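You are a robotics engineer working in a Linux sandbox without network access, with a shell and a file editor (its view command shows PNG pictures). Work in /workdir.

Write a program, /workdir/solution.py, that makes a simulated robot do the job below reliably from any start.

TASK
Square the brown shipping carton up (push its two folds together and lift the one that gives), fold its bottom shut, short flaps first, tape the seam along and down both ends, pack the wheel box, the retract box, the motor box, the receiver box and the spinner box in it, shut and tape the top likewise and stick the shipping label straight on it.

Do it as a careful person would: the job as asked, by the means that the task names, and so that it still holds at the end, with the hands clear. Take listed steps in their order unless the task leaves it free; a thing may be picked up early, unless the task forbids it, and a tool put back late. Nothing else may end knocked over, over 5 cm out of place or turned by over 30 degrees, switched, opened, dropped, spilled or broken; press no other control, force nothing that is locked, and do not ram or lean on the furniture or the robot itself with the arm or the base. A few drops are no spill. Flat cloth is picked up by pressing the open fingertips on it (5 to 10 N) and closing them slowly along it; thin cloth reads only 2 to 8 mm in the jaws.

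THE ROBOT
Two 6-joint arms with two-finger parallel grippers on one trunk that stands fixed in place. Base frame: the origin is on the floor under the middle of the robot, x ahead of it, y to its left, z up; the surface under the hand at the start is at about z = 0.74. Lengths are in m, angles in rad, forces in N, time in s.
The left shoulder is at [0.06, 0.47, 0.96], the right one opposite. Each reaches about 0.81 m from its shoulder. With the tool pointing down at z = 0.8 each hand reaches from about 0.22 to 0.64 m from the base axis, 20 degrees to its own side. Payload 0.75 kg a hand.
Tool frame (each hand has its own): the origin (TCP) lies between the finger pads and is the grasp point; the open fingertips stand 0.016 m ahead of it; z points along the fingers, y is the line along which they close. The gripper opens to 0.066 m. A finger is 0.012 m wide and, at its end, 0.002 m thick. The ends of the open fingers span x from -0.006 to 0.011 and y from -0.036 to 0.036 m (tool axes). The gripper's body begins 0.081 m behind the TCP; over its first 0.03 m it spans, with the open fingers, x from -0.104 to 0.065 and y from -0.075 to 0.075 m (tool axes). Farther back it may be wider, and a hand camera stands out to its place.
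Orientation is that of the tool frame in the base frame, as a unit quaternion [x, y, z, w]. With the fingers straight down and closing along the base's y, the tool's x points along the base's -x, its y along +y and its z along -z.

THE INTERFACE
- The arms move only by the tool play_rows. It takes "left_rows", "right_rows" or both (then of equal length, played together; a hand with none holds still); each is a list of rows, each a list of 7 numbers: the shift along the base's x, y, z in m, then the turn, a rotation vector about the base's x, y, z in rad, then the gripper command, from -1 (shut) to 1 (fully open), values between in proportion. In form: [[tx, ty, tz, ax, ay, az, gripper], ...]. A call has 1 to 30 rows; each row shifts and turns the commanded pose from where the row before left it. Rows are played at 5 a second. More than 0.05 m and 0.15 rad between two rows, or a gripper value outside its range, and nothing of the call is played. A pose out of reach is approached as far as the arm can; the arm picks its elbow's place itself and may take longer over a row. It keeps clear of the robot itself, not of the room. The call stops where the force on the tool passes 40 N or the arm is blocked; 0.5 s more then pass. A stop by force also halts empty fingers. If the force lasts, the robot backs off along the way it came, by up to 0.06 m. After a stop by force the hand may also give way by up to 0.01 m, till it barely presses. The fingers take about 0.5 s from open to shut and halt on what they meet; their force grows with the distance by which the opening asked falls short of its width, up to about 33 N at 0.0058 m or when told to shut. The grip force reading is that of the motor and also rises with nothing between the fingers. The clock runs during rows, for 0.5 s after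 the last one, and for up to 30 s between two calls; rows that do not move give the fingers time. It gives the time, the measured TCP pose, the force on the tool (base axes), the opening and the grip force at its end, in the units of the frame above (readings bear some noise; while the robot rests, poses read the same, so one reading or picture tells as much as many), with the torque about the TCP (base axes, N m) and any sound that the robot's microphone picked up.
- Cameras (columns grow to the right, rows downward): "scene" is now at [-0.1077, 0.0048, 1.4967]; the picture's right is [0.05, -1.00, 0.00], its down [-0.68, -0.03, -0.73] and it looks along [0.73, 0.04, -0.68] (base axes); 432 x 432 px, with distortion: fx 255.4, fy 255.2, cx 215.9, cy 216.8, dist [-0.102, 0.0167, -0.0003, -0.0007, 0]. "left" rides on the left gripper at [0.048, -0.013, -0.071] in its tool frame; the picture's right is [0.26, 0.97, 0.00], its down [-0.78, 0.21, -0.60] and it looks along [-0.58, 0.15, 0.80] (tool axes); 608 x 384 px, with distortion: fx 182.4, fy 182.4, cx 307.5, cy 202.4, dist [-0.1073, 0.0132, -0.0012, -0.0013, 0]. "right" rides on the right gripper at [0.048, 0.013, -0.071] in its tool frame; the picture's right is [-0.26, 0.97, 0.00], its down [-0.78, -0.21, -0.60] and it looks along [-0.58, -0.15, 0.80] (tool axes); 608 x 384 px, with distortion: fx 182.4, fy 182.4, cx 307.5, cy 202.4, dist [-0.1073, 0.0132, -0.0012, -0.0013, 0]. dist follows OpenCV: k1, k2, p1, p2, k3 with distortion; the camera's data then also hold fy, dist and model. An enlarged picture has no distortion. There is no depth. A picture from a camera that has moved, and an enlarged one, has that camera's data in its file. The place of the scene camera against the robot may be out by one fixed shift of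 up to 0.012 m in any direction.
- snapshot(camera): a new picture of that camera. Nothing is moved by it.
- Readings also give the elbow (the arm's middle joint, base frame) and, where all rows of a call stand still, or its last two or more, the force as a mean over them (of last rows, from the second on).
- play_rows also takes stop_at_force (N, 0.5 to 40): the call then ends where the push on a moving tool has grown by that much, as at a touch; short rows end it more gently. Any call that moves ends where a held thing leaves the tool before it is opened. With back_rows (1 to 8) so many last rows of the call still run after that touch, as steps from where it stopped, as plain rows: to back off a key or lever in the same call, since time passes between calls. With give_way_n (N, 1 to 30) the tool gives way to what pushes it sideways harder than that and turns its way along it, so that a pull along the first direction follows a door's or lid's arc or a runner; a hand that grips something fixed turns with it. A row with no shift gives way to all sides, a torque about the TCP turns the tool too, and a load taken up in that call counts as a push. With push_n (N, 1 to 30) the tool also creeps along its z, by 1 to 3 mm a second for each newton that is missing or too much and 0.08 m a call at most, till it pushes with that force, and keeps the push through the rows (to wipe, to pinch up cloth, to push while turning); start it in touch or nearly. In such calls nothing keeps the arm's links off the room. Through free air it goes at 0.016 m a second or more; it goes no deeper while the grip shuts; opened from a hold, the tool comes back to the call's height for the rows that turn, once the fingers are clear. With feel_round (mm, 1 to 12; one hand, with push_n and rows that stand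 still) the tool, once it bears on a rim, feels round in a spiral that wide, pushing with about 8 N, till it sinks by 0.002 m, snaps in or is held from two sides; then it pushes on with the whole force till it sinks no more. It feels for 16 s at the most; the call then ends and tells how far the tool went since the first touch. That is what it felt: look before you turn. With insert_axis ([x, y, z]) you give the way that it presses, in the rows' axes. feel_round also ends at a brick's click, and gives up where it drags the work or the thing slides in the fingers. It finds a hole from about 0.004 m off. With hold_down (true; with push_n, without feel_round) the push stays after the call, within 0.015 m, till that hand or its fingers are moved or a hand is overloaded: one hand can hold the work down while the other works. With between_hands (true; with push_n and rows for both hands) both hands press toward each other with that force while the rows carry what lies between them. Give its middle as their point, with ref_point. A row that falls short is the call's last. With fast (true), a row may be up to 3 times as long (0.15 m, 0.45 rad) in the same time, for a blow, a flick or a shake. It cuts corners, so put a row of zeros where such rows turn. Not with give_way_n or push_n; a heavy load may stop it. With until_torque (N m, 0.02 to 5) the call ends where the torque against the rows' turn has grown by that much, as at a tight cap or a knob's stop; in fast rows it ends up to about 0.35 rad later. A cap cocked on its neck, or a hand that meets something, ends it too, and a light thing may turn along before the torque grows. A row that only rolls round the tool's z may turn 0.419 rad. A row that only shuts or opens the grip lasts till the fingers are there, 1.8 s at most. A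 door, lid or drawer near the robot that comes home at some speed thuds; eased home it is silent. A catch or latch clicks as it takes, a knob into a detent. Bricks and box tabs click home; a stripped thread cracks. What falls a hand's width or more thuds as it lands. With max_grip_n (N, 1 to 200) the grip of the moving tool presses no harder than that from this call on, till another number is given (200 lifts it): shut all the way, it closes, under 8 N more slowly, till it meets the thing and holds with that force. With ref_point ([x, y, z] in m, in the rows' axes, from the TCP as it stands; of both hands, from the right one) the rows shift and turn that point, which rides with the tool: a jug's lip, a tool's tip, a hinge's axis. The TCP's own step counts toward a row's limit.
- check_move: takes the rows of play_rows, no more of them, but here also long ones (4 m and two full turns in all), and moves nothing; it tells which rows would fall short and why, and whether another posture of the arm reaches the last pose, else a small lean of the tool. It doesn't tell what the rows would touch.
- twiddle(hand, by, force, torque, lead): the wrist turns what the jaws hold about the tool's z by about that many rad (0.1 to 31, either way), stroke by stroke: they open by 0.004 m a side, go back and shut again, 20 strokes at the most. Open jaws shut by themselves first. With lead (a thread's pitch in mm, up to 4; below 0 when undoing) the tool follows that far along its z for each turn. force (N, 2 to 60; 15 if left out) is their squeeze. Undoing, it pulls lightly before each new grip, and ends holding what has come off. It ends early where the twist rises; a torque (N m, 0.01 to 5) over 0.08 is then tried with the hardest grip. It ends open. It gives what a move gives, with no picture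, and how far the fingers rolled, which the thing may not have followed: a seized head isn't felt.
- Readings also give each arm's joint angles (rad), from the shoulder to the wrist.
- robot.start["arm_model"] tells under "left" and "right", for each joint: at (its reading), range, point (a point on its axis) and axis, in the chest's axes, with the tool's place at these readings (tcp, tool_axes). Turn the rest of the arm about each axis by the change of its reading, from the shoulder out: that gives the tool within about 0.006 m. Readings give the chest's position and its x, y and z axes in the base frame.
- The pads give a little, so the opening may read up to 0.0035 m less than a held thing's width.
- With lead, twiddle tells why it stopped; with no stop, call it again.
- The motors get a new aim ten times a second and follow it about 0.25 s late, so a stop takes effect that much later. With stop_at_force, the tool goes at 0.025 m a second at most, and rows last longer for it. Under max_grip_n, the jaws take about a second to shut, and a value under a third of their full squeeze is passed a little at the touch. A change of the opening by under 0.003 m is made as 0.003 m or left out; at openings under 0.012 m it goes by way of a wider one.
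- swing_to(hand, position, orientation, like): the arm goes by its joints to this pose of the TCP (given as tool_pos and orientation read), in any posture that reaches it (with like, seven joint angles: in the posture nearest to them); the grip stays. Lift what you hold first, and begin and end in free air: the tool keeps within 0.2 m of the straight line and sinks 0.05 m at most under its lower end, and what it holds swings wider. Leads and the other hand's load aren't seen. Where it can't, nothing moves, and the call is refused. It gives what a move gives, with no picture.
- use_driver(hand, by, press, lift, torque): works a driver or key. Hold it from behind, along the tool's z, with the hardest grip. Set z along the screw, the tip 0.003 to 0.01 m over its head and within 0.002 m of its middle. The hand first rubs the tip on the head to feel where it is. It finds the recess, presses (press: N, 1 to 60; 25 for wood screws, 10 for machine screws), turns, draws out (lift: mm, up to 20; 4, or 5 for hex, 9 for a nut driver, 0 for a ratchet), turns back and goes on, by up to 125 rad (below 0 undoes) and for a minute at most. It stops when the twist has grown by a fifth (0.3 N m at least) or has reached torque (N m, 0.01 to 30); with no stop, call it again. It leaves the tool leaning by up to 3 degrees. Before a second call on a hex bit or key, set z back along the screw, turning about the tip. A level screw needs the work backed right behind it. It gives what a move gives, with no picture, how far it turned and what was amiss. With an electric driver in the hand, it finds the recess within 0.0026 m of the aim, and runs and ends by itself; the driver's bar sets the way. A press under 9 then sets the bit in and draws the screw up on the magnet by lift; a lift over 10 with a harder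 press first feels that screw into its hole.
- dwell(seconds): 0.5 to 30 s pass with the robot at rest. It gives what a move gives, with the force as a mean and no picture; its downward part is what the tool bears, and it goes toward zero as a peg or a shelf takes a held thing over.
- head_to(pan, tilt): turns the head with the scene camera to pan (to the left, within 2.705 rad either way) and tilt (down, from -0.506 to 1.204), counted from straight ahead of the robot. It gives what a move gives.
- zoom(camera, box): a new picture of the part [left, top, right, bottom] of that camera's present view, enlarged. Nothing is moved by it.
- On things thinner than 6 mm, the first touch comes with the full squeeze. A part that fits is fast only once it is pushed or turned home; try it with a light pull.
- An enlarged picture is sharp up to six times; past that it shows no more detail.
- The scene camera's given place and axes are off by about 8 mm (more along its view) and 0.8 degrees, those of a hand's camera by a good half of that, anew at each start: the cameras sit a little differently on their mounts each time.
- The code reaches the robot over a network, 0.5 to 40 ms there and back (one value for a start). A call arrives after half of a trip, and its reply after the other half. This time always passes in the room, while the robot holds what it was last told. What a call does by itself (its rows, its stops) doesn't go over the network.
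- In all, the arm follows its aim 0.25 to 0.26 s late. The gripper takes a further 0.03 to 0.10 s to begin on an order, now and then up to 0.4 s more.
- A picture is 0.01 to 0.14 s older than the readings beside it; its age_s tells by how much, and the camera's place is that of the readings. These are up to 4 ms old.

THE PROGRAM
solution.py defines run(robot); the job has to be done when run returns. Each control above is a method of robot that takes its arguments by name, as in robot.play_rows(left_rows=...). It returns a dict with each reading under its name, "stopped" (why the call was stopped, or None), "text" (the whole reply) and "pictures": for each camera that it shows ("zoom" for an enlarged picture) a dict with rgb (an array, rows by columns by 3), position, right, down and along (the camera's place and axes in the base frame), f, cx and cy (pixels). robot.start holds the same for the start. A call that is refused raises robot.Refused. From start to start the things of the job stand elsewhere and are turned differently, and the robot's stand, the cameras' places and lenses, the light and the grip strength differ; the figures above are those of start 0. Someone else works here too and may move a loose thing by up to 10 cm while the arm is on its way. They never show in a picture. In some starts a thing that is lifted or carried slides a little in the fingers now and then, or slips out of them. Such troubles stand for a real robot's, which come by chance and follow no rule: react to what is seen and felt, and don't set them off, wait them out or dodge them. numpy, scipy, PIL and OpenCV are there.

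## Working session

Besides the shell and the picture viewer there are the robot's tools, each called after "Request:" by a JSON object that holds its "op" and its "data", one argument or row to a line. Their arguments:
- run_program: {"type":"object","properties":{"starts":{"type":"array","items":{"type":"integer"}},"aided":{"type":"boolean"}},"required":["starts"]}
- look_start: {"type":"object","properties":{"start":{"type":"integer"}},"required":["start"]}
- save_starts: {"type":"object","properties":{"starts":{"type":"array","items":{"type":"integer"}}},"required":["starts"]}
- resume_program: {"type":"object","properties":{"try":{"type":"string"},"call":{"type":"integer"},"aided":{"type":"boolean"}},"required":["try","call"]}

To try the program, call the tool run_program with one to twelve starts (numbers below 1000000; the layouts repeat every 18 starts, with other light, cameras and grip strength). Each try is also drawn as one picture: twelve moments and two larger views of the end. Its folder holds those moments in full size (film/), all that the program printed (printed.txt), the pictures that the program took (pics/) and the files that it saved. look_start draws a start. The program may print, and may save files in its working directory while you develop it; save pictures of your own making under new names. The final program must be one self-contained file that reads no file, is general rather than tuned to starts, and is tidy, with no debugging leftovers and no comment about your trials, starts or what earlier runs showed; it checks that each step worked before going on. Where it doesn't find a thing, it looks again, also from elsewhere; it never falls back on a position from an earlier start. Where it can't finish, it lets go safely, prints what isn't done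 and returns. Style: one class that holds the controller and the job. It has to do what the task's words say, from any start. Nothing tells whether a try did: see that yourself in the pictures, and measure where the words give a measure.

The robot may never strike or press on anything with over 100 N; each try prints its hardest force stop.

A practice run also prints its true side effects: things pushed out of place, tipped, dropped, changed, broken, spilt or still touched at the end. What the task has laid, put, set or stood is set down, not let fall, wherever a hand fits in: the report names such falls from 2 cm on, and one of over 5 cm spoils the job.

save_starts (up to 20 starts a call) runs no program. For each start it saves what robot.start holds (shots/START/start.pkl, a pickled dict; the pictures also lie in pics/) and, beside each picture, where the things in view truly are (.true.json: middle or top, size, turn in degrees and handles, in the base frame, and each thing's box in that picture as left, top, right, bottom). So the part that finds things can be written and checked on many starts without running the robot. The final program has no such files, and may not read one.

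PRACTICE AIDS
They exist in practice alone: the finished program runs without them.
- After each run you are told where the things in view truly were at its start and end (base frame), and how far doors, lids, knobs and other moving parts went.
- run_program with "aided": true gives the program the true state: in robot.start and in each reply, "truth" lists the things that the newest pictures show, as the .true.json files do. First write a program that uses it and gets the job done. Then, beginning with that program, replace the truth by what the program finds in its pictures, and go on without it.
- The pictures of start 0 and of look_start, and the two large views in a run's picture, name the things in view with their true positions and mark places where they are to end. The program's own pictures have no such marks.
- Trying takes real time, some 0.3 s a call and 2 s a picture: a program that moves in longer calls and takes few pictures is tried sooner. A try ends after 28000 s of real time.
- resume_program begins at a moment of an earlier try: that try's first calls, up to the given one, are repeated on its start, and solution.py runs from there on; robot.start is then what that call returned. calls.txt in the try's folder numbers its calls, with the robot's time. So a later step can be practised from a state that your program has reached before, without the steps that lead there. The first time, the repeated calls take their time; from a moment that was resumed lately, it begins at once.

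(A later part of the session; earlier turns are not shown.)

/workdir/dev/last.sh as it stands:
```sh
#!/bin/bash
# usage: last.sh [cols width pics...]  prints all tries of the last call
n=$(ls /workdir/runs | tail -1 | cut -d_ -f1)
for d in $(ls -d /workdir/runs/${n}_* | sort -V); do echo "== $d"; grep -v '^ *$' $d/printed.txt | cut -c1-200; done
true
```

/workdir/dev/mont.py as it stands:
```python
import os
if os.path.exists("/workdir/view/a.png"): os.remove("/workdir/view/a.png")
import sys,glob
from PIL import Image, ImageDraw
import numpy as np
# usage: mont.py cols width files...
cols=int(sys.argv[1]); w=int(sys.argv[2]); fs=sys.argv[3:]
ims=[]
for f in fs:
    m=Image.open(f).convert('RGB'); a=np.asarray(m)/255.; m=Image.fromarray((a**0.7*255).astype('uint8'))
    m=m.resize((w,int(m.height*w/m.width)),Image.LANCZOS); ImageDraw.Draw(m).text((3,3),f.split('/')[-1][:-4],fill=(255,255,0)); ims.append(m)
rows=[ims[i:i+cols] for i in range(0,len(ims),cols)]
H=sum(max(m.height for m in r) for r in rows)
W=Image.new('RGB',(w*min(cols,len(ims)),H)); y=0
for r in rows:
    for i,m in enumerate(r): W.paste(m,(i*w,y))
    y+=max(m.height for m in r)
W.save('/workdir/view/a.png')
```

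Request:
{"op": "resume_program", "data": {
  "try": "042_start5",
  "call": 164,
  "aided": true
}}

```text
start 5: the program ran to its end; ended at 314 s after 99 calls; force stops 1, the hardest at 44 N; side effects: none; picture: runs/049_start5/film.png
truly, at the start (base frame, m): wheel box middle [0.549, -0.226, 0.755], turned 5.0 degrees; brown shipping carton inside top [0.39, 0.105, 0.828], turned -90.0 degrees; retract box middle [0.455, -0.412, 0.756], turned -5.0 degrees; motor box middle [0.296, -0.28, 0.76], turned 18.0 degrees; receiver box middle [0.636, -0.187, 0.752], turned 76.0 degrees; spinner box middle [0.356, -0.363, 0.761], turned -173.0 degrees; shipping label middle [0.52, 0.465, 0.815], turned -90.0 degrees; brown shipping carton left wall middle [0.435, 0.14, 0.749], turned to 2.0 degrees (shut 90.0, open 0.0); brown shipping carton left bottom flap middle [0.345, 0.14, 0.749], turned to 0.0 degrees (shut 90.0, open 0.0); brown shipping carton front bottom flap middle [0.341, 0.105, 0.742], turned to 0.0 degrees (shut 90.0, open 0.0); brown shipping carton left top flap middle [0.525, 0.14, 0.749], turned to 0.0 degrees (shut 90.0, open 0.0); red tape gun middle [0.454, 0.33, 0.769], turned 0.0 degrees; brown shipping carton back bottom flap middle [0.341, -0.065, 0.752], turned to 0.0 degrees (shut 90.0, open 0.0); brown shipping carton back wall middle [0.435, -0.065, 0.752], turned to 178.0 degrees (shut 90.0, open 0.0); brown shipping carton back top flap middle [0.529, -0.065, 0.752], turned to 0.0 degrees (shut 90.0, open 0.0); label feeder middle [0.546, 0.465, 0.777], turned -90.0 degrees
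truly, at the end (base frame, m): brown shipping carton middle [0.186, 0.037, 0.87], turned -96.0 degrees; wheel box middle [0.547, -0.229, 0.755], turned 6.0 degrees; brown shipping carton inside top [0.27, 0.028, 0.919], turned -96.0 degrees; retract box middle [0.455, -0.412, 0.756], turned -5.0 degrees; motor box middle [0.296, -0.28, 0.76], turned 18.0 degrees; receiver box middle [0.636, -0.187, 0.752], turned 76.0 degrees; spinner box middle [0.356, -0.363, 0.761], turned -173.0 degrees; shipping label middle [0.52, 0.465, 0.815], turned -90.0 degrees; brown shipping carton right wall middle [0.26, -0.096, 0.874], turned to 88.0 degrees (shut 90.0, open 0.0); brown shipping carton back wall middle [0.358, 0.014, 0.879], turned to 92.0 degrees (shut 90.0, open 0.0); brown shipping carton left bottom flap middle [0.277, 0.104, 0.921], turned to 90.8 degrees (shut 90.0, open 0.0); brown shipping carton left wall middle [0.285, 0.147, 0.875], turned to 88.0 degrees (shut 90.0, open 0.0); brown shipping carton right bottom flap middle [0.263, -0.053, 0.921], turned to 89.7 degrees (shut 90.0, open 0.0); brown shipping carton back bottom flap middle [0.313, 0.018, 0.929], turned to 87.0 degrees (shut 90.0, open 0.0); brown shipping carton right top flap middle [0.265, -0.095, 0.784], turned to 0.6 degrees (shut 90.0, open 0.0); brown shipping carton back top flap middle [0.363, 0.014, 0.785], turned to 0.3 degrees (shut 90.0, open 0.0)
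truly, parts that move: brown shipping carton left wall turns from 90 (shut) to 0 (open) degrees: 2 at the start, 2 to 88 on the way, 88 at the end; brown shipping carton left bottom flap turns from 90 (shut) to 0 (open) degrees: 0 at the start, 0 to 91.4 on the way, 90.8 at the end; brown shipping carton front bottom flap turns from 90 (shut) to 0 (open) degrees: 0 at the start, 0 to 87 on the way, 86.9 at the end; brown shipping carton left top flap turns from 90 (shut) to 0 (open) degrees: 0 at the start, -1.9 to 0 on the way, -1.1 at the end; brown shipping carton back bottom flap turns from 90 (shut) to 0 (open) degrees: 0 at the start, 0 to 87.1 on the way, 87 at the end; brown shipping carton back wall turns from 90 (shut) to 0 (open) degrees: 178 at the start, 92 to 178 on the way, 92 at the end; brown shipping carton back top flap turns from 90 (shut) to 0 (open) degrees: 0 at the start, 0 to 0.3 on the way, 0.3 at the end; brown shipping carton right bottom flap turns from 90 (shut) to 0 (open) degrees: 89.6 at the start, 89.6 to 89.7 on the way, 89.7 at the end
```

```bash
cd /workdir; bash dev/last.sh | sed 's/ T [-0-9,]*//g'; python3 dev/mont.py 3 480 runs/049_start5/a?.png
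```

```text
== /workdir/runs/049_start5
[190] -136,-46,122,2,0 | s -139 w -0 z -42 phi 121 tau 1.1 yaw 1.3 err -1,-3,5 g 22
  <191 play_rows> heard: rip
[192] -136,-46,122,4,0 | s -138 w 2 z -45 phi 120 tau 1.0 yaw 0.3 err -5,-2,2 g 22
[194] -136,-30,122,4,0 | s -139 w -0 z -25 phi 119 tau 1.1 yaw 1.2 err -7,-4,-0 g 22
  <195 play_rows> heard: rip
[196] -136,-10,122,4,1 | s -133 w -1 z 3 phi 120 tau 0.8 yaw 1.5 err -6,-3,1 g 22
[198] -135,4,120,4,1 | s -114 w -4 z 17 phi 119 tau 0.1 yaw -0.0 err -6,-1,-1 g 22
[200] -128,14,116,3,1 | s -105 w -7 z 23 phi 116 tau 0.9 yaw -0.9 err -4,-2,2 g 22
[202] -115,14,112,1,0 | s -109 w -5 z 18 phi 111 tau 1.2 yaw -0.0 err -4,-2,2 g 22
[204] -110,12,110,0,-6 | s -110 w 1 z 16 phi 110 tau 0.8 yaw 0.6 err 4,-3,8 g 22
  <212 play_rows> heard: rip, rip
[213] -50,12,90,1,-7 | s -38 w 6 z 14 phi 91 tau 0.1 yaw -0.4 err 5,-2,6 g 22
  <214 play_rows> heard: rip, rip
[215] 30,12,75,1,-7 | s 39 w 7 z 14 phi 76 tau -0.1 yaw -0.8 err 6,-3,5 g 22
  <216 play_rows> heard: rip, rip, rip
[217] 100,12,55,1,-7 | s 104 w 3 z 15 phi 54 tau -0.0 yaw -1.1 err 3,-4,6 g 22
[219] 125,12,48,0,-5 | s 134 w 4 z 6 phi 49 tau -1.0 yaw -1.2 err 6,-4,4 g 22
[221] 139,0,42,0,-2 | s 144 w 1 z 2 phi 43 tau -0.9 yaw -1.3 err 7,-2,2 g 22
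[223] 139,-16,38,-1,0 | s 133 w -1 z -11 phi 37 tau -2.0 yaw -1.3 err 6,-2,2 g 22
[225] 136,-24,35,-3,0 | s 134 w 2 z -23 phi 37 tau -1.8 yaw -0.7 err 13,-3,-5 g 22
[227] 136,-50,35,-3,0 | s 134 w 2 z -53 phi 37 tau -2.0 yaw -0.6 err 14,-4,-5 g 22
  <228 play_rows> heard: snap
[229] 138,-50,48,-4,0 | s 134 w 3 z -53 phi 50 tau -1.1 yaw 0.6 err 17,-4,-4 g 22
[231] 170,-45,55,0,0 | s 180 w 2 z -47 phi 58 tau -0.9 yaw -2.1 err 18,-4,-2 g 22
     red tape gun {'centre': [0.457, 0.33, 0.769], 'yaw': 1.0, 'tilt': 0}
SAVED taped 242 t 282
[249]  | l p 410,257,916 e -0,0,1 r 0,2,-1 g 66 | r p 260,-41,989 e -2,2,-6 r -1,0,1 g 66
   [250] f4 see1 q0.92 380,52,39,89 u 91,90,90,90: kbf=87 ktf=2 fbf=87 lbf=91 lw=88 rbf=90 true 379,48,876 yaw 39
[251]  | l p 491,144,872 e -3,0,-3 r 1,2,-0 g 66 | r p 267,-42,872 e 0,-3,-3 r -0,0,0 g 66
[252]  | l p 494,144,862 e -0,-0,-13 r 0,1,-0 g 66 | r p 266,-42,872 e -0,-2,-3 r -0,0,1 g 66
[253]  | l p 498,143,879 e 4,-1,4 r -0,-1,0 g 66 | r p 267,-39,875 e 0,0,0 r -0,0,-0 g 66
[254]  | l p 499,142,881 e 6,-2,6 r -0,-1,0 g 66
[255]  | l p 500,141,883 e 6,-3,8 r -1,-1,0 g 66
[256]  | l p 488,130,885 e 4,-7,10 r -1,-2,-1 g 66 | r p 275,-33,871 e -1,-1,-4 r -0,1,-0 g 66
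[257]  | l p 488,131,910 e 3,-5,10 r -0,-1,-0 g 66 | r p 275,-30,896 e -1,2,-5 r 0,1,0 g 66
[258]  | l p 466,150,928 e 4,1,12 r -1,-2,-0 g 66 | r p 313,-69,915 e 2,4,-1 r 1,1,-0 g 66
[259]  | l p 422,134,949 e -11,-18,16 r -2,-3,-3 g 66 | r p 348,-95,936 e -6,9,3 r 1,0,1 g 66
[260]  | l p 390,131,968 e -10,-13,18 r -2,-3,-2 g 66 | r p 386,-106,951 e -14,18,1 r 1,2,2 g 66
[261]  | l p 404,151,955 e 4,-0,46 r -38,-54,-19 g 63 | r p 389,-118,932 e -11,14,23 r 42,-50,22 g 66
[262]  | l p 394,141,941 e -6,-11,32 r -0,-4,2 g 66 | r p 385,-114,909 e -15,18,-0 r -1,1,2 g 66
  <263 play_rows> stopped in row 4 (left hand): the force on the tool passed its limit at 44 N (the readings are from after the stop); the commanded pose is now the measured one
[263]  | l p 407,140,938 e 7,-11,99 r -3,-4,6 g 66 | r p 386,-119,874 e -14,12,35 r -1,1,1 g 66
^^^^^^^^^^^^^^^^^^^^^^^^^^^^^^^^^^^^^^^^^^^^^
  File "solution.py", line 449, in glide
    self.drive(self.route(paths, shift, 0.12), push)
    ~~~~~~~~~~^^^^^^^^^^^^^^^^^^^^^^^^^^^^^^^^^^^^^^
  File "solution.py", line 432, in drive
    raise RuntimeError(f'a move was cut short ({reply["stopped"]})')
RuntimeError: a move was cut short (stopped in row 4 (left hand): the force on the tool passed its limit at 44 N (the readings are from after the stop); the commanded pose is now the measured one)
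```

View /workdir/view/a.png

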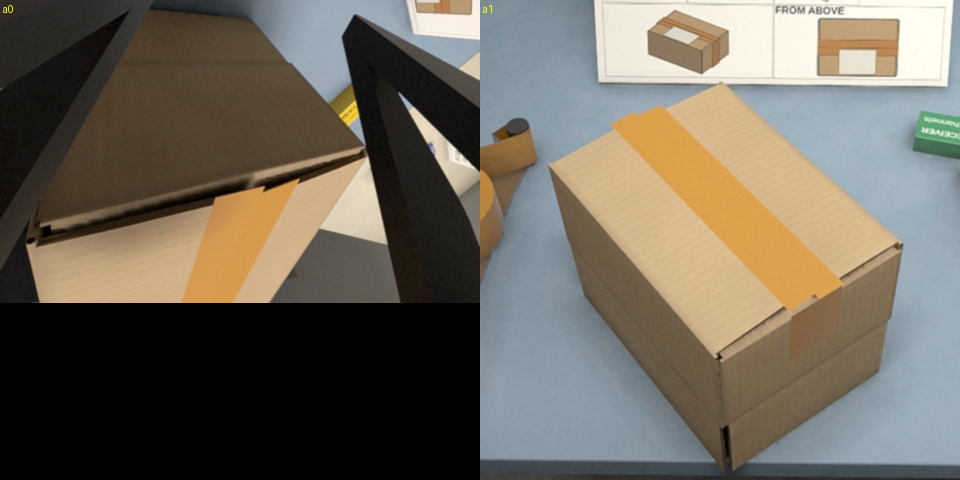

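```bash
cd /workdir; wc src/* dev/*.py dev/*.sh; cat src/a_geometry.py
```

```text
   153    644   4215 src/a_geometry.py
   188   1294   9147 src/b_vision.py
   183   1099   8731 src/c_arms.py
   136    837   7336 src/d_sight.py
   264   1492  13311 src/e_carton.py
   135    736   6528 src/f_tape.py
   243   1011  13777 dev/base.py
    55    175   3446 dev/calib.py
    57    156   3206 dev/calib2.py
   283   1424  10699 dev/core.py
    43    183   2929 dev/dry.py
    76    407   4995 dev/dv.py
    25     47   1328 dev/e1.py
    28     86   2026 dev/e10.py
    21     75   1275 dev/e11.py
    21     82   1580 dev/e12.py
     7     26    393 dev/e13.py
    19     67   1250 dev/e14.py
    22     74   1274 dev/e15.py
    22     77   1424 dev/e16.py
    13     51    704 dev/e17.py
    17     25    938 dev/e2.py
    26     59   1535 dev/e3.py
    21     67   1172 dev/e4.py
    18     49   1274 dev/e5.py
    20     51   1277 dev/e6.py
    24     61   1609 dev/e7.py
    34     98   2294 dev/e8.py
    12     27    529 dev/e9.py
    23     88   1248 dev/f1.py
    12     56   1171 dev/f2.py
    15     67   1395 dev/f3.py
    14     54   1266 dev/f4.py
    19     73   1694 dev/f5.py
     8     35    831 dev/f6.py
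    18     52   1015 dev/f7.py
    21     69   1131 dev/f8.py
    14     45   1062 dev/f9.py
    14     69   1096 dev/g.py
    16     46    715 dev/kin.py
    24    109   1649 dev/lay.py
    16     58    913 dev/lg.py
    11     33    914 dev/m1.py
     7     23    516 dev/m2.py
    11     23    683 dev/m3.py
    18     67    791 dev/mont.py
    16     51    835 dev/off.py
    14     35   1056 dev/rect.py
    37    130   2186 dev/srch.py
    23    118   1346 dev/st.py
    16     45   1168 dev/sysid.py
    10     39    593 dev/sysid2.py
    21     96   1285 dev/sysid3.py
    13     37    658 dev/sysid4.py
     9     21    468 dev/t1.py
    17     49   1269 dev/t10.py
    11     45    905 dev/t11.py
    12     33    901 dev/t2.py
    16     50   1064 dev/t3.py
     7     21    351 dev/t4.py
    37    127   2535 dev/t5.py
    38    126   2848 dev/t6.py
    19     73   1266 dev/t7.py
    15     68   1407 dev/t8.py
     9     30    621 dev/t9.py
     5     46    253 dev/last.sh
     3     25    178 dev/mk.sh
  2775  12712 151485 total
import cv2
import numpy as np
from scipy.ndimage import map_coordinates
from scipy.optimize import least_squares
from scipy.spatial.transform import Rotation

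HANDS = ('left', 'right')
CAMERAS = ('scene',) + HANDS
SIDE = {'left': 1, 'right': -1}
X, Y, Z = np.eye(3)
TABLE = 0.74

# Arm: joint limits, stiffness (N m/rad) and the lag that friction causes (rad).
LOW = np.array([-3.054, -1.815, 0.035, -3.054, -1.833, -3.054])
HIGH = np.array([3.054, 1.222, 3.107, 3.054, 2.199, 3.054])
STIFFNESS = np.array([50.0, 250.0, 240.0, 70.0, 40.0, 10.0])
FRICTION = np.array([0.002, 0.012, 0.006, 0.004, 0.005, 0.004])
MAX_TRIM = np.array([0.16, 0.07, 0.05, 0.08, 0.12, 0.25])
TIP = 0.016


def vec(*values):
    return np.array(values, float)


def unit(v):
    return v / np.linalg.norm(v)


def sin(degrees):
    return np.sin(np.radians(degrees))


def cos(degrees):
    return np.cos(np.radians(degrees))


def heading(degrees):
    return vec(cos(degrees), sin(degrees), 0)


def bearing(v):
    return np.degrees(np.arctan2(v[1], v[0]))


def wrap(degrees, period=360):
    return (degrees + period / 2) % period - period / 2


def spin(rotvec):
    return cv2.Rodrigues(np.asarray(rotvec, float))[0]


def turn(axis, degrees):
    return spin(axis * np.radians(degrees))


def rotvec_of(R):
    return Rotation.from_matrix(R).as_rotvec()


def frame(z, x=None, y=None):
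    """Tool axes with the fingers along z, and x or y as near to the given way as can be."""
    z = unit(z)
    x = np.cross(y, z) if x is None else x
    x = unit(x - z * (x @ z))
    return np.column_stack([x, np.cross(z, x), z])


def leaning(lean, x=None, y=None):
    """Tool axes with the fingers down, the wrist leaning the way of `lean` by its length in degrees."""
    angle = np.linalg.norm(lean)
    return frame(-Z * cos(angle) - lean * sin(angle) / max(angle, 1e-9), x, y)


def tip_at(point, R, x=0.0, y=0.0):
    """The pose that puts this place of the fingertips on the point."""
    return point - R @ vec(x, y, TIP), R


def shoulder(hand):
    return vec(0.06, 0.47 * SIDE[hand], 0.96)


def forward(hand, q):
    s = -SIDE[hand]
    R = spin(Z * s * q[0]) @ spin(Y * q[1])
    p = shoulder(hand) + R @ vec(0.0596, 0, 0.3)
    R = R @ spin(Y * q[2])
    p = p + R[:, 2] * 0.3
    R = R @ spin(Z * s * q[3]) @ spin(Y * q[4]) @ spin(Z * s * q[5])
    return p + R[:, 2] * 0.2, R


def inverse(hand, pose):
    """Joint angles for a pose, with the wrist bent down; None if out of reach."""
    p, R = pose
    s, upper, kink = -SIDE[hand], np.hypot(0.0596, 0.3), np.arctan2(0.0596, 0.3)
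    w = p - R[:, 2] * 0.2 - shoulder(hand)
    d = np.linalg.norm(w)
    if not 0.05 < d < upper + 0.2995:
        return None
    q0 = np.arctan2(w[1], w[0])
    q1 = np.arctan2(np.hypot(w[0], w[1]), w[2]) - np.arccos((upper**2 + d * d - 0.09) / (2 * upper * d)) - kink
    q2 = np.pi - np.arccos((upper**2 + 0.09 - d * d) / (0.6 * upper)) + kink
    M = (spin(Z * q0) @ spin(Y * (q1 + q2))).T @ R
    q = vec(s * q0, q1, q2, s * np.arctan2(M[1, 2], M[0, 2]),
            np.arccos(np.clip(M[2, 2], -1, 1)), s * np.arctan2(M[2, 1], -M[2, 0]))
    return q if np.all(q > LOW + 0.02) and np.all(q < HIGH - 0.02) else None


def offset(a, b):
    """Shift and turn from pose a to pose b."""
    return np.r_[b[0] - a[0], rotvec_of(b[1] @ a[1].T)]


def jacobian(hand, q):
    here = forward(hand, q)
    return np.column_stack([offset(here, forward(hand, q + d)) for d in np.eye(6) * 1e-4]) * 1e4


def between(a, b, t):
    d = offset(a, b) * t
    return a[0] + d[:3], spin(d[3:]) @ a[1]


def steps(a, b, shift, angle):
    d = offset(a, b)
    return max(1, int(np.ceil(max(np.linalg.norm(d[:3]) / shift, np.linalg.norm(d[3:]) / angle))))


def shifted(pose, shift):
    return pose[0] + shift, pose[1]


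def compose(a, b):
    return a[0] + a[1] @ b[0], a[1] @ b[1]


def invert(pose):
    return -pose[1].T @ pose[0], pose[1].T


def nudged(pose, change):
    """The pose shifted and turned in its own axes."""
    return compose(pose, (change[:3], spin(change[3:6])))




def in_step(stages):
    """Turn a list of the hands' poses into a list of poses for each hand."""
    return {h: [stage[h] for stage in stages] for h in stages[0]}
```

```bash
cd /workdir; cat src/c_arms.py
```

```text
# Where the carton is worked on: x, y and the way of its seam.
FLAT_PLACE = vec(0.44, 0.02, 90)
STAND_PLACE = vec(0.39, 0.02, 90)
TAPE_PLACE = vec(0.37, 0.06, 41)
TURN_PLACE = vec(0.4, 0.01, 90)

# Joint angles from which the hand cameras look at the flat carton.
OUTLOOKS = np.array([[0.5, 0.6, 1.0, 0.35, 1.7, -0.3], [0.0, 0.33, 1.7, 0.74, 1.38, -1.36], [0.27, 0.34, 1.76, 0.68, 1.11, -2.1],
                     [0.55, -0.04, 2.2, 0.52, 0.51, -1.02], [0.75, 0.17, 1.9, 0.0, 0.67, 0.22], [0.65, 0.09, 2.0, -0.05, 0.66, 1.36],
                     [1.1, 0.06, 1.76, -0.55, 1.17, 1.13], [0.62, 0.5, 1.1, -0.08, 1.62, 1.3]])


class Packer:
    def __init__(self, robot):
        self.robot = robot
        self.now = robot.start
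        self.bias = {h: np.zeros(6) for h in HANDS}  # true joint angles less their readings
        self.trim = {h: np.zeros(6) for h in HANDS}  # lead of the aim that carries the load
        self.lead = {h: np.zeros(6) for h in HANDS}  # lead of the aim that overcomes friction
        self.aim = {h: self.reading(h) for h in HANDS}  # what the motors were last told
        self.goal = {h: self.joints(h) for h in HANDS}  # where the joints are meant to be
        self.jaws = {h: 1.0 for h in HANDS}
        self.heard = ''
        self.adrift = set()  # hands whose aim the robot has cut short
        self.gain = {c: np.ones(3) for c in CAMERAS}  # white balance
        self.slip = {c: np.zeros(6) for c in CAMERAS}  # errors of the cameras on their mounts
        self.lens = {}
        self.stance = 'lying'
        self.place = vec(0.42, 0.01, 90, 2)  # the carton's x, y, way of its seam and angle between its walls
        self.gun = self.gun_place = None  # the tape gun's pose in the left hand and on the table
        self.upper, self.lower = np.zeros(4), np.zeros(4)  # angles of its flaps

    # Arms

    def call(self, name, **arguments):
        reply = getattr(self.robot, name)(**arguments)
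        if 'left_tool_pos' in reply:
            self.now = reply
        self.heard += ' '.join(line for line in reply['text'].splitlines() if line.startswith('heard'))
        return reply

    def reading(self, hand):
        return np.array(self.now[hand + '_tool_pos']), Rotation.from_quat(self.now[hand + '_orientation']).as_matrix()

    def joints(self, hand):
        return np.delete(self.now[hand + '_joint angles'], 2) + self.bias[hand]

    def pose(self, hand):
        return forward(hand, self.joints(hand))

    def target(self, hand):
        return forward(hand, self.goal[hand])

    def gap(self, hand):
        return self.now[hand + '_finger_gap']

    def solve(self, hand, pose):
        q = inverse(hand, pose)
        if q is None:
            raise RuntimeError(f'the {hand} hand cannot reach {pose[0].round(3)}')
        return q

    def drive(self, paths, push={}):
        """Play lists of joint angles, one per hand, with the leads for load and friction added."""
        count = max(map(len, paths.values()))
        rows = {h: [] for h in paths}
        last = {h: self.joints(h) for h in paths}
        for i in range(count):
            aims = {}
            for h, path in paths.items():
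                q = self.goal[h] = path[min(i, len(path) - 1)]
                way = q - last[h]
                self.lead[h] = np.where(np.abs(way) > 0.002, FRICTION * np.sign(way), self.lead[h] * (i > 0))
                last[h] = q
                lead = self.trim[h] + self.lead[h] + self.strain(h, push.get(h, np.zeros(3)))
                aims[h] = forward(h, np.clip(q - self.bias[h] + lead, LOW, HIGH))
            parts = max(steps(self.aim[h], aims[h], 0.049, 0.147) for h in paths)
            for h in paths:
                rows[h] += [[*map(float, offset(self.aim[h], aims[h]) / parts), float(self.jaws[h])]] * parts
                self.aim[h] = aims[h]
        for i in range(0, len(rows[h]), 30):
            reply = self.call('play_rows', **{h + '_rows': rows[h][i:i + 30] for h in paths})
            self.adrift |= {h for h in paths if h + ' hand out of reach' in reply['text']}
            if reply['stopped']:
                for h in paths:
                    self.aim[h], self.goal[h] = self.reading(h), self.joints(h)
                    self.adrift.add(h)
                    self.relax(h)
                raise RuntimeError(f'a move was cut short ({reply["stopped"]})')

    def route(self, paths, shift, angle):
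        """Joint angles along straight lines through lists of poses, in step for both hands."""
        paths = {h: path if isinstance(path, list) else [path] for h, path in paths.items()}
        here = {h: self.target(h) for h in paths}
        out = {h: [] for h in paths}
        for i in range(max(map(len, paths.values()))):
            there = {h: path[min(i, len(path) - 1)] for h, path in paths.items()}
            count = max(steps(here[h], there[h], shift, angle) for h in paths)
            for h in paths:
                out[h] += [self.solve(h, between(here[h], there[h], (k + 1) / count)) for k in range(count)]
            here = there
        return out

    def glide(self, shift=0.03, push={}, **paths):
        """Move along straight lines through poses, without feedback on the way; `push` gives forces to put on."""
        self.drive(self.route(paths, shift, 0.12), push)

    def travel(self, **poses):
        """Move through free air, joint by joint."""
        paths = {}
        for h, pose in poses.items():
            q0, q1 = self.goal[h], self.solve(h, pose)
            marks = [forward(h, q0 + (q1 - q0) * t) for t in np.linspace(0, 1, 11)]
            count = max(steps(a, b, 0.004, 0.013) for a, b in zip(marks, marks[1:]))
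            paths[h] = [q0 + (q1 - q0) * (k + 1) / count for k in range(count)]
        self.drive(paths)

    def learn_load(self, hand):
        """Take over as load whatever part of the joints' lag friction cannot explain."""
        q = inverse(hand, self.aim[hand])
        if q is not None:
            lag = q + self.bias[hand] - self.joints(hand) - self.strain(hand, np.zeros(3))
            self.trim[hand] = np.clip(np.clip(self.trim[hand], lag - FRICTION, lag + FRICTION), -MAX_TRIM, MAX_TRIM)

    def strain(self, hand, push):
        """How far the joints give under a push of the fingertips or the roller, and under the gun's weight."""
        J, R = jacobian(hand, self.goal[hand]), self.target(hand)[1]
        loads = [(Z * TIP, push)]
        if hand == 'left' and self.gun:
            loads = [(self.gun[0], push), (placed(self.gun, GUN_CENTRE), Z * GUN_WEIGHT)]
        return sum(np.r_[force, np.cross(R @ point, force)] for point, force in loads) @ J / STIFFNESS

    def relax(self, *hands):
        for h in hands:
            self.trim[h] = np.zeros(6)

    def creep(self, shift, **paths):
        """Move through poses in short steps, making up for the load."""
        route = self.route(paths, shift, shift * 10)
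        for qs in zip(*route.values()):
            for h in route:
                self.learn_load(h)
            self.drive({h: [q] for h, q in zip(route, qs)})

    def miss(self, hand):
        return offset(self.target(hand), self.pose(hand))

    def settle(self, *hands, within=0.002, tries=4):
        for _ in range(tries):
            late = [h for h in hands if np.linalg.norm(self.miss(h) * vec(1, 1, 1, 0.1, 0.1, 0.1)) > within]
            if not late:
                return
            for h in late:
                self.learn_load(h)
            self.drive({h: [self.goal[h]] for h in late})

    def grip(self, rows=3, **jaws):
        self.jaws.update(jaws)
        self.call('play_rows', **{h + '_rows': [[0.0] * 6 + [float(g)]] * rows for h, g in jaws.items()})

    def swing(self, hand, pose):
        """Give the motors a fresh aim."""
        q = self.goal[hand] = self.solve(hand, pose)
        self.adrift.discard(hand)
        p, R = self.aim[hand] = forward(hand, q - self.bias[hand])
        self.call('swing_to', hand=hand, position=p.tolist(), orientation=Rotation.from_matrix(R).as_quat().tolist(),
                  like=np.insert(q - self.bias[hand], 2, 0).tolist())

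    def rise(self, height, *hands):
        self.relax(*hands)
        low = [h for h in hands if self.target(h)[0][2] < height - 0.01]
        if low:
            self.glide(0.04, **{h: shifted(self.target(h), Z * (height - self.target(h)[0][2])) for h in low})

    def park(self, *hands):
        """Out of the way, with the hand cameras facing the middle of the table."""
        self.relax(*hands)
        poses = {h: (vec(0.33, 0.38 * SIDE[h], 1.06), frame(-Z, x=Y * SIDE[h])) for h in hands}
        self.travel(**poses)
        for h in self.adrift & set(hands):
            self.swing(h, poses[h])
```

```bash
cd /workdir; cat src/e_carton.py
```

```text
    # The carton

    def axes(self):
        """The carton's middle on the floor, the way of its seam and the way to the left of that."""
        return vec(*self.place[:2], 0), heading(self.place[2]), heading(self.place[2] + 90)

    def near(self, x, y, seam, within):
        return np.linalg.norm((self.place[:3] - vec(x, y, seam)) * vec(1, 1, 0.002)) < within

    def insist(self, action, done, failure):
        for _ in range(3):
            if done():
                return
            action()
        if not done():
            raise RuntimeError(failure)

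    def hover(self, poses):
        """Bring the hands to the poses that the function gives, anew if the carton has been moved meanwhile."""
        for _ in range(4):
            self.travel(**poses())
            if self.survey(['scene']) < 0.012:
                return
        raise RuntimeError('the carton does not stay in its place')

    def slide_flat(self):
        """Press two fingertips on the flat carton and slide it to the middle of the table, the tips trailing."""
        def spots(place):
            return {h: vec(*place[:2], TABLE + 0.01) + heading(place[2]) * 0.13 * SIDE[h] for h in HANDS}

        def ways():
            return {h: unit(spots(FLAT_PLACE)[h] - spots(self.place)[h]) for h in HANDS}

        def tips(place, rise):
            return {h: tip_at(p + Z * rise, leaning(ways()[h] * vec(15, 8, 0), x=-X)) for h, p in spots(place).items()}

        self.jaws.update(left=-1, right=-1)
        self.hover(lambda: tips(self.place, 0.06))
        self.glide(0.015, **tips(self.place, 0.008))
        self.settle(*HANDS)
        self.glide(0.01, {h: -Z * 5 for h in HANDS}, **tips(self.place, 0))
        self.glide(0.008, {h: ways()[h] * 5 - Z * 5 for h in HANDS}, **tips(FLAT_PLACE, 0))
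        self.rise(0.83, *HANDS)
        self.place[:3] = FLAT_PLACE
        self.survey(['scene'])

    def pop_open(self, height):
        """Push the two folds together, lift the right one and lead it up till the walls stand square."""
        def tips(shear, gap=0.0, rise=0.0, most=0):
            c, d, W = self.axes()
            share = np.interp(max(shear, most), [30, 70], [0, 1])
            fold = c + d * (LONG + WIDE - 0.085 * share) + W * (0.02 - 0.015 * share) + Z * (TABLE + rise)
            other = fold - d * 2 * (LONG + WIDE * cos(shear)) + Z * (height + 2 * WIDE * (sin(shear) - sin(2)))
            lean = np.interp(max(shear, most), [50, 85], [22, 40])
            return {'left': tip_at(fold + d * (0.003 + gap) + Z * 0.001, leaning(d * lean, x=W), 0.003),
                    'right': tip_at(other - d * (0.003 + gap), leaning(-d * 25, x=W), 0.003)}

        def squeeze(force, lift=0):
            return {'left': -self.axes()[1] * force, 'right': self.axes()[1] * force + Z * lift}

        def span():
            left, right = (placed(self.pose(h), Z * TIP) for h in HANDS)
            return np.linalg.norm(left - right)

        self.jaws.update(left=-1, right=-1)
        self.hover(lambda: tips(2, 0.008, 0.07))
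        self.glide(0.02, **tips(2, 0.008, 0.015))
        self.settle(*HANDS)
        self.glide(0.008, **in_step([tips(2, 0.008), tips(2, 0.004)]))
        self.settle(*HANDS, within=0.001)
        for force in (3, 7):
            self.glide(0.01, squeeze(force), **tips(2))
        flat = span()
        for shear, force in ((9, 9), (12, 15), (20, 15), (31, 12)):
            self.glide(0.01, squeeze(force, 2), **tips(shear))
        if span() < flat - 0.007:
            for shear, force in ((45, 8), (60, 6), (75, 5), (90, 4.5)):
                self.glide(0.012, squeeze(force, 1), **tips(shear))
            self.glide(0.012, squeeze(1.5), **in_step([tips(shear, most=90) for shear in (70, 50, 35)]))
            self.relax(*HANDS)
            self.glide(0.02, **tips(35, 0.015, 0.03, 90))
            self.place += np.r_[self.axes()[1][:2] * -0.07, 0, 30 - self.place[3]]
        else:
            self.glide(0.012, squeeze(4), **in_step([tips(shear) for shear in (15, 2)]))
            self.relax(*HANDS)
            self.glide(0.01, **tips(2, 0.008, 0.01))
        self.rise(0.95, *HANDS)
        self.park(*HANDS)
        self.survey(shear=20)

    def stand_up(self):
        """Take the lying carton by the flap of its top wall, let it hang and set it down."""
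        def grasp(depth, rise):
            pose = carton_pose('lying', *self.place)
            edge = placed(pose, vec(0, -(WIDE * sin(self.place[3]) + BOARD / 2), TALL + BOARD + FLAP - depth))
            return tip_at(edge - self.axes()[1] * aside + Z * rise, turn(self.axes()[1], 40) @ frame(heading(self.place[2] - 65), y=-Z))

        aside = 0.02 * cos(self.place[3])
        self.jaws['right'] = 1
        self.hover(lambda: {'right': grasp(-0.01, 0.1)})
        self.glide(0.02, right=grasp(0.004, 0.015))
        self.settle('right')
        self.glide(0.015, right=grasp(0.028, -0.004))
        self.jaws['right'] = -1
        self.glide(0.008, right=grasp(0.028, 0.028))
        self.stance = 'upright' if self.lower.any() else 'on stilts'
        top = self.middle()[2] + TALL + BOARD + FLAP
        x, y = STAND_PLACE[:2] + vec(WIDE * sin(self.place[3]), -aside)
        held = self.target('right')
        R = turn(Y, 90) @ frame(heading(25), y=-Z)
        self.glide(0.02, right=[(held[0] + Z * 0.1, turn(Y, 10) @ held[1]), tip_at(vec(x, y, top + 0.01), turn(Y, -4) @ R)])
        self.glide(0.01, right=tip_at(vec(x, y, top - 0.03), R))
        self.grip(right=0.3)
        self.rise(top + 0.03, 'right')
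        self.park('right')
        self.place[:3] = STAND_PLACE
        self.survey(shear=10, flaps=5)

    def twist_square(self):
        """Take the short flaps and bend the walls' creases past square, so that they spring back to square."""
        def grasps(place, z):
            c, d, u = vec(*place[:2], z), heading(place[2]), heading(place[2] + place[3])
            reach = d * LONG + u * 0.025 - np.cross(Z, u) * BOARD / 2
            return {h: tip_at(c + reach * SIDE[h], frame(-Z, x=u)) for h in HANDS}

        self.jaws.update(left=0.2, right=0.2)
        self.hover(lambda: grasps(self.place, 1.04))
        self.settle(*HANDS)
        self.glide(0.015, **grasps(self.place, 0.975))
        self.grip(left=-1, right=-1)
        self.glide(0.02, **in_step([grasps(np.r_[STAND_PLACE, shear], 0.98) for shear in (60, 90, 120, 146, 146, 120, 90)]))
        self.grip(left=0.3, right=0.3)
        self.rise(1.05, *HANDS)
        self.park(*HANDS)
        self.place = np.r_[STAND_PLACE, 90]
        self.survey(shear=15, flaps=3)

    def square_up(self):
        self.insist(self.slide_flat, lambda: self.near(*FLAT_PLACE, 0.018), 'the flat carton does not slide')
        heights = iter((0.01, 0.008, 0.012))
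        self.insist(lambda: self.pop_open(next(heights)), lambda: self.place[3] > 18, 'the carton does not open')
        self.stand_up()
        self.insist(self.twist_square, lambda: self.place[3] > 82, 'the carton does not stay square')

    def on_flap(self, index, angle, radius, gap):
        """A point that is `gap` off the outer face of an upper flap at this angle."""
        c, d, W = self.axes()
        out, hinge = (-W, d, W, -d)[index], self.middle()[2] + TALL + BOARD * (index % 2 == 0)
        return (c + out * ((WIDE, LONG)[index % 2] - radius * sin(angle) + gap * cos(angle))
                + Z * (hinge + radius * cos(angle) + gap * sin(angle)))

    def fold_short_flaps(self):
        """Bend both short flaps far into the carton, so that they spring back no farther than to level."""
        def tips(angle, gap=0.004, radius=0.06):
            lean = np.interp(angle, [130, 150, 170], [20, 0, -15])
            radius = radius if angle <= 130 else 0.045
            outs = {h: self.axes()[1] * SIDE[h] for h in HANDS}
            return {h: tip_at(self.on_flap(2 - SIDE[h], angle, radius, gap), leaning(out * lean, x=-out), 0.008)
                    for h, out in outs.items()}

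        self.jaws.update(left=-1, right=-1)
        self.hover(lambda: tips(0, 0.025, 0.11))
        self.glide(0.02, **tips(0, 0.02))
        self.settle(*HANDS, within=0.003)
        self.glide(**in_step([tips(angle) for angle in range(0, 131, 10)]))
        self.glide(0.008, **in_step([tips(angle) for angle in (140, 150, 160, 170, 170)]))
        if max(np.linalg.norm(self.miss(h)[:3]) for h in HANDS) > 0.025:
            raise RuntimeError('the short flaps do not fold in')
        self.glide(0.02, **in_step([tips(150), tips(125)]))
        self.rise(self.middle()[2] + 0.17, *HANDS)
        self.upper[1::2] = 95
        self.park(*HANDS)
        self.survey(flaps=3)

    def carry(self, goal):
        """Move the open carton by its left long flap."""
        def grasp(place, rise):
            d, W = heading(place[2]), heading(place[2] + 90)
            return tip_at(vec(*place[:2], top + rise) + W * (WIDE + BOARD / 2), leaning(d * 10, x=-d))

        top = self.middle()[2] + TALL + BOARD + FLAP
        self.jaws['left'] = 0.2
        self.hover(lambda: {'left': grasp(self.place, 0.03)})
        self.settle('left', within=0.003)
        self.glide(left=grasp(self.place, -0.03))
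        self.grip(left=-1)
        self.glide(left=[grasp(self.place[:3] + (goal - self.place[:3]) * t, 0.012) for t in (0, 0.33, 0.66, 1)])
        self.glide(0.012, left=grasp(goal, -0.028))
        self.grip(left=0.2)
        self.rise(top + 0.05, 'left')
        self.park('left')
        self.place[:3] = goal
        self.survey(flaps=3)

    def long_flap_tips(self, angle, gap=0.004, radius=0.057):
        c, d, W = self.axes()
        return {'left': tip_at(self.on_flap(2, angle, radius, gap), leaning(W * 38, x=-d), 0.003),
                'right': tip_at(self.on_flap(0, angle, radius, gap), leaning(-W * 30 - d * 18, y=d), 0.003)}

    def crease_long_flaps(self):
        self.jaws.update(left=-1, right=-1)
        self.hover(lambda: self.long_flap_tips(0, 0.035, 0.115))
        self.glide(**self.long_flap_tips(0, 0.014))
        self.settle(*HANDS)
        self.creep(0.005, **in_step([self.long_flap_tips(angle) for angle in (0, 10, 20)]))
        self.creep(0.01, **in_step([self.long_flap_tips(angle) for angle in range(30, 101, 10)]))
        self.settle(*HANDS)
        self.relax(*HANDS)
        self.glide(**in_step([self.long_flap_tips(angle, 0.015) for angle in range(90, 29, -10)] + [self.long_flap_tips(20, 0.04, 0.12)]))
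        self.upper[::2] = 50
        self.park(*HANDS)
        self.survey(flaps=10)

    def seam_hold(self, rise):
        c, d, W = self.axes()
        way = heading(self.place[2] - 150)
        return tip_at(c + d * 0.033 + Z * (self.top() + rise), leaning(way * 30, x=way), 0.011)

    def top(self):
        return self.middle()[2] + TALL + 2 * BOARD

    def hold_long_flaps(self):
        """Push the creased long flaps shut, one finger of the right hand on each."""
        self.jaws['right'] = 1
        self.hover(lambda: {'right': self.seam_hold(0.07)})
        self.settle('right')
        radius = (WIDE - 0.035 * cos(30)) / sin(51)
        for angle in (51, 58, 66, 74, 82, 90):
            self.jaws['right'] = min(1, ((WIDE - radius * sin(angle)) / cos(30) - 0.002) / 0.0165 - 1)
            self.creep(0.02, right=self.seam_hold(radius * cos(angle) + 0.001))
        self.glide(push={'right': -Z * 9}, right=[self.seam_hold(0)] * 2)
        self.upper[:] = 90
        self.survey(['scene'], flaps=3)

    def turn_over(self):
        """Hold the carton by its end walls between the open fingertips of both hands and turn it over."""
        def tips(place, z, roll, lean, gap=0.0):
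            out, across, up = (turn(Z, place[2]) @ turn(X, roll)).T
            return {h: tip_at(vec(*place[:2], z) + out * side * (LONG + BOARD + 0.004 + gap),
                              frame(-out * side * cos(lean) - up * sin(lean), y=-across * side), 0.003) for h, side in SIDE.items()}

        def squeeze(place, *stages, force=6, shift=0.03):
            self.glide(shift, {h: -heading(place[2]) * force * SIDE[h] for h in HANDS}, **in_step([tips(place, *s) for s in stages]))

        self.jaws.update(left=1, right=1)
        self.hover(lambda: {h: shifted(pose, self.axes()[2] * 0.14 + Z * 0.04 if h == 'left' else Z * 0.12)
                            for h, pose in tips(self.place, 0.86, 0, 58, 0.018).items()})
        self.glide(**tips(self.place, 0.86, 0, 58, 0.012))
        self.settle(*HANDS, within=0.003)
        squeeze(self.place, (0.86, 0, 58), force=2, shift=0.01)
        squeeze(self.place, (0.86, 0, 58), (0.86, 0, 58), (0.885, 0, 58), shift=0.015)
        for t in (0.33, 0.66, 1):
            squeeze(self.place[:3] + (TURN_PLACE - self.place[:3]) * t, (0.885 + 0.05 * t, 0, 58))
        squeeze(TURN_PLACE, *[(0.935, roll, 0) for roll in range(0, 181, 30)], (0.9, 180, -44))
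        squeeze(TURN_PLACE, (0.83, 180, -44), shift=0.02)
        squeeze(TURN_PLACE, (0.808, 180, -44), shift=0.006)
        squeeze(TURN_PLACE, (0.81, 180, -44), force=1)
        self.relax(*HANDS)
        self.glide(**in_step([tips(TURN_PLACE, z, 180, -44, 0.035) for z in (0.83, 1.0)]))
        self.park(*HANDS)
        self.stance, self.upper, self.lower = 'upright', self.lower, self.upper
        self.place = np.r_[TURN_PLACE, 180 - self.place[3]]
        self.survey(flaps=5)
```

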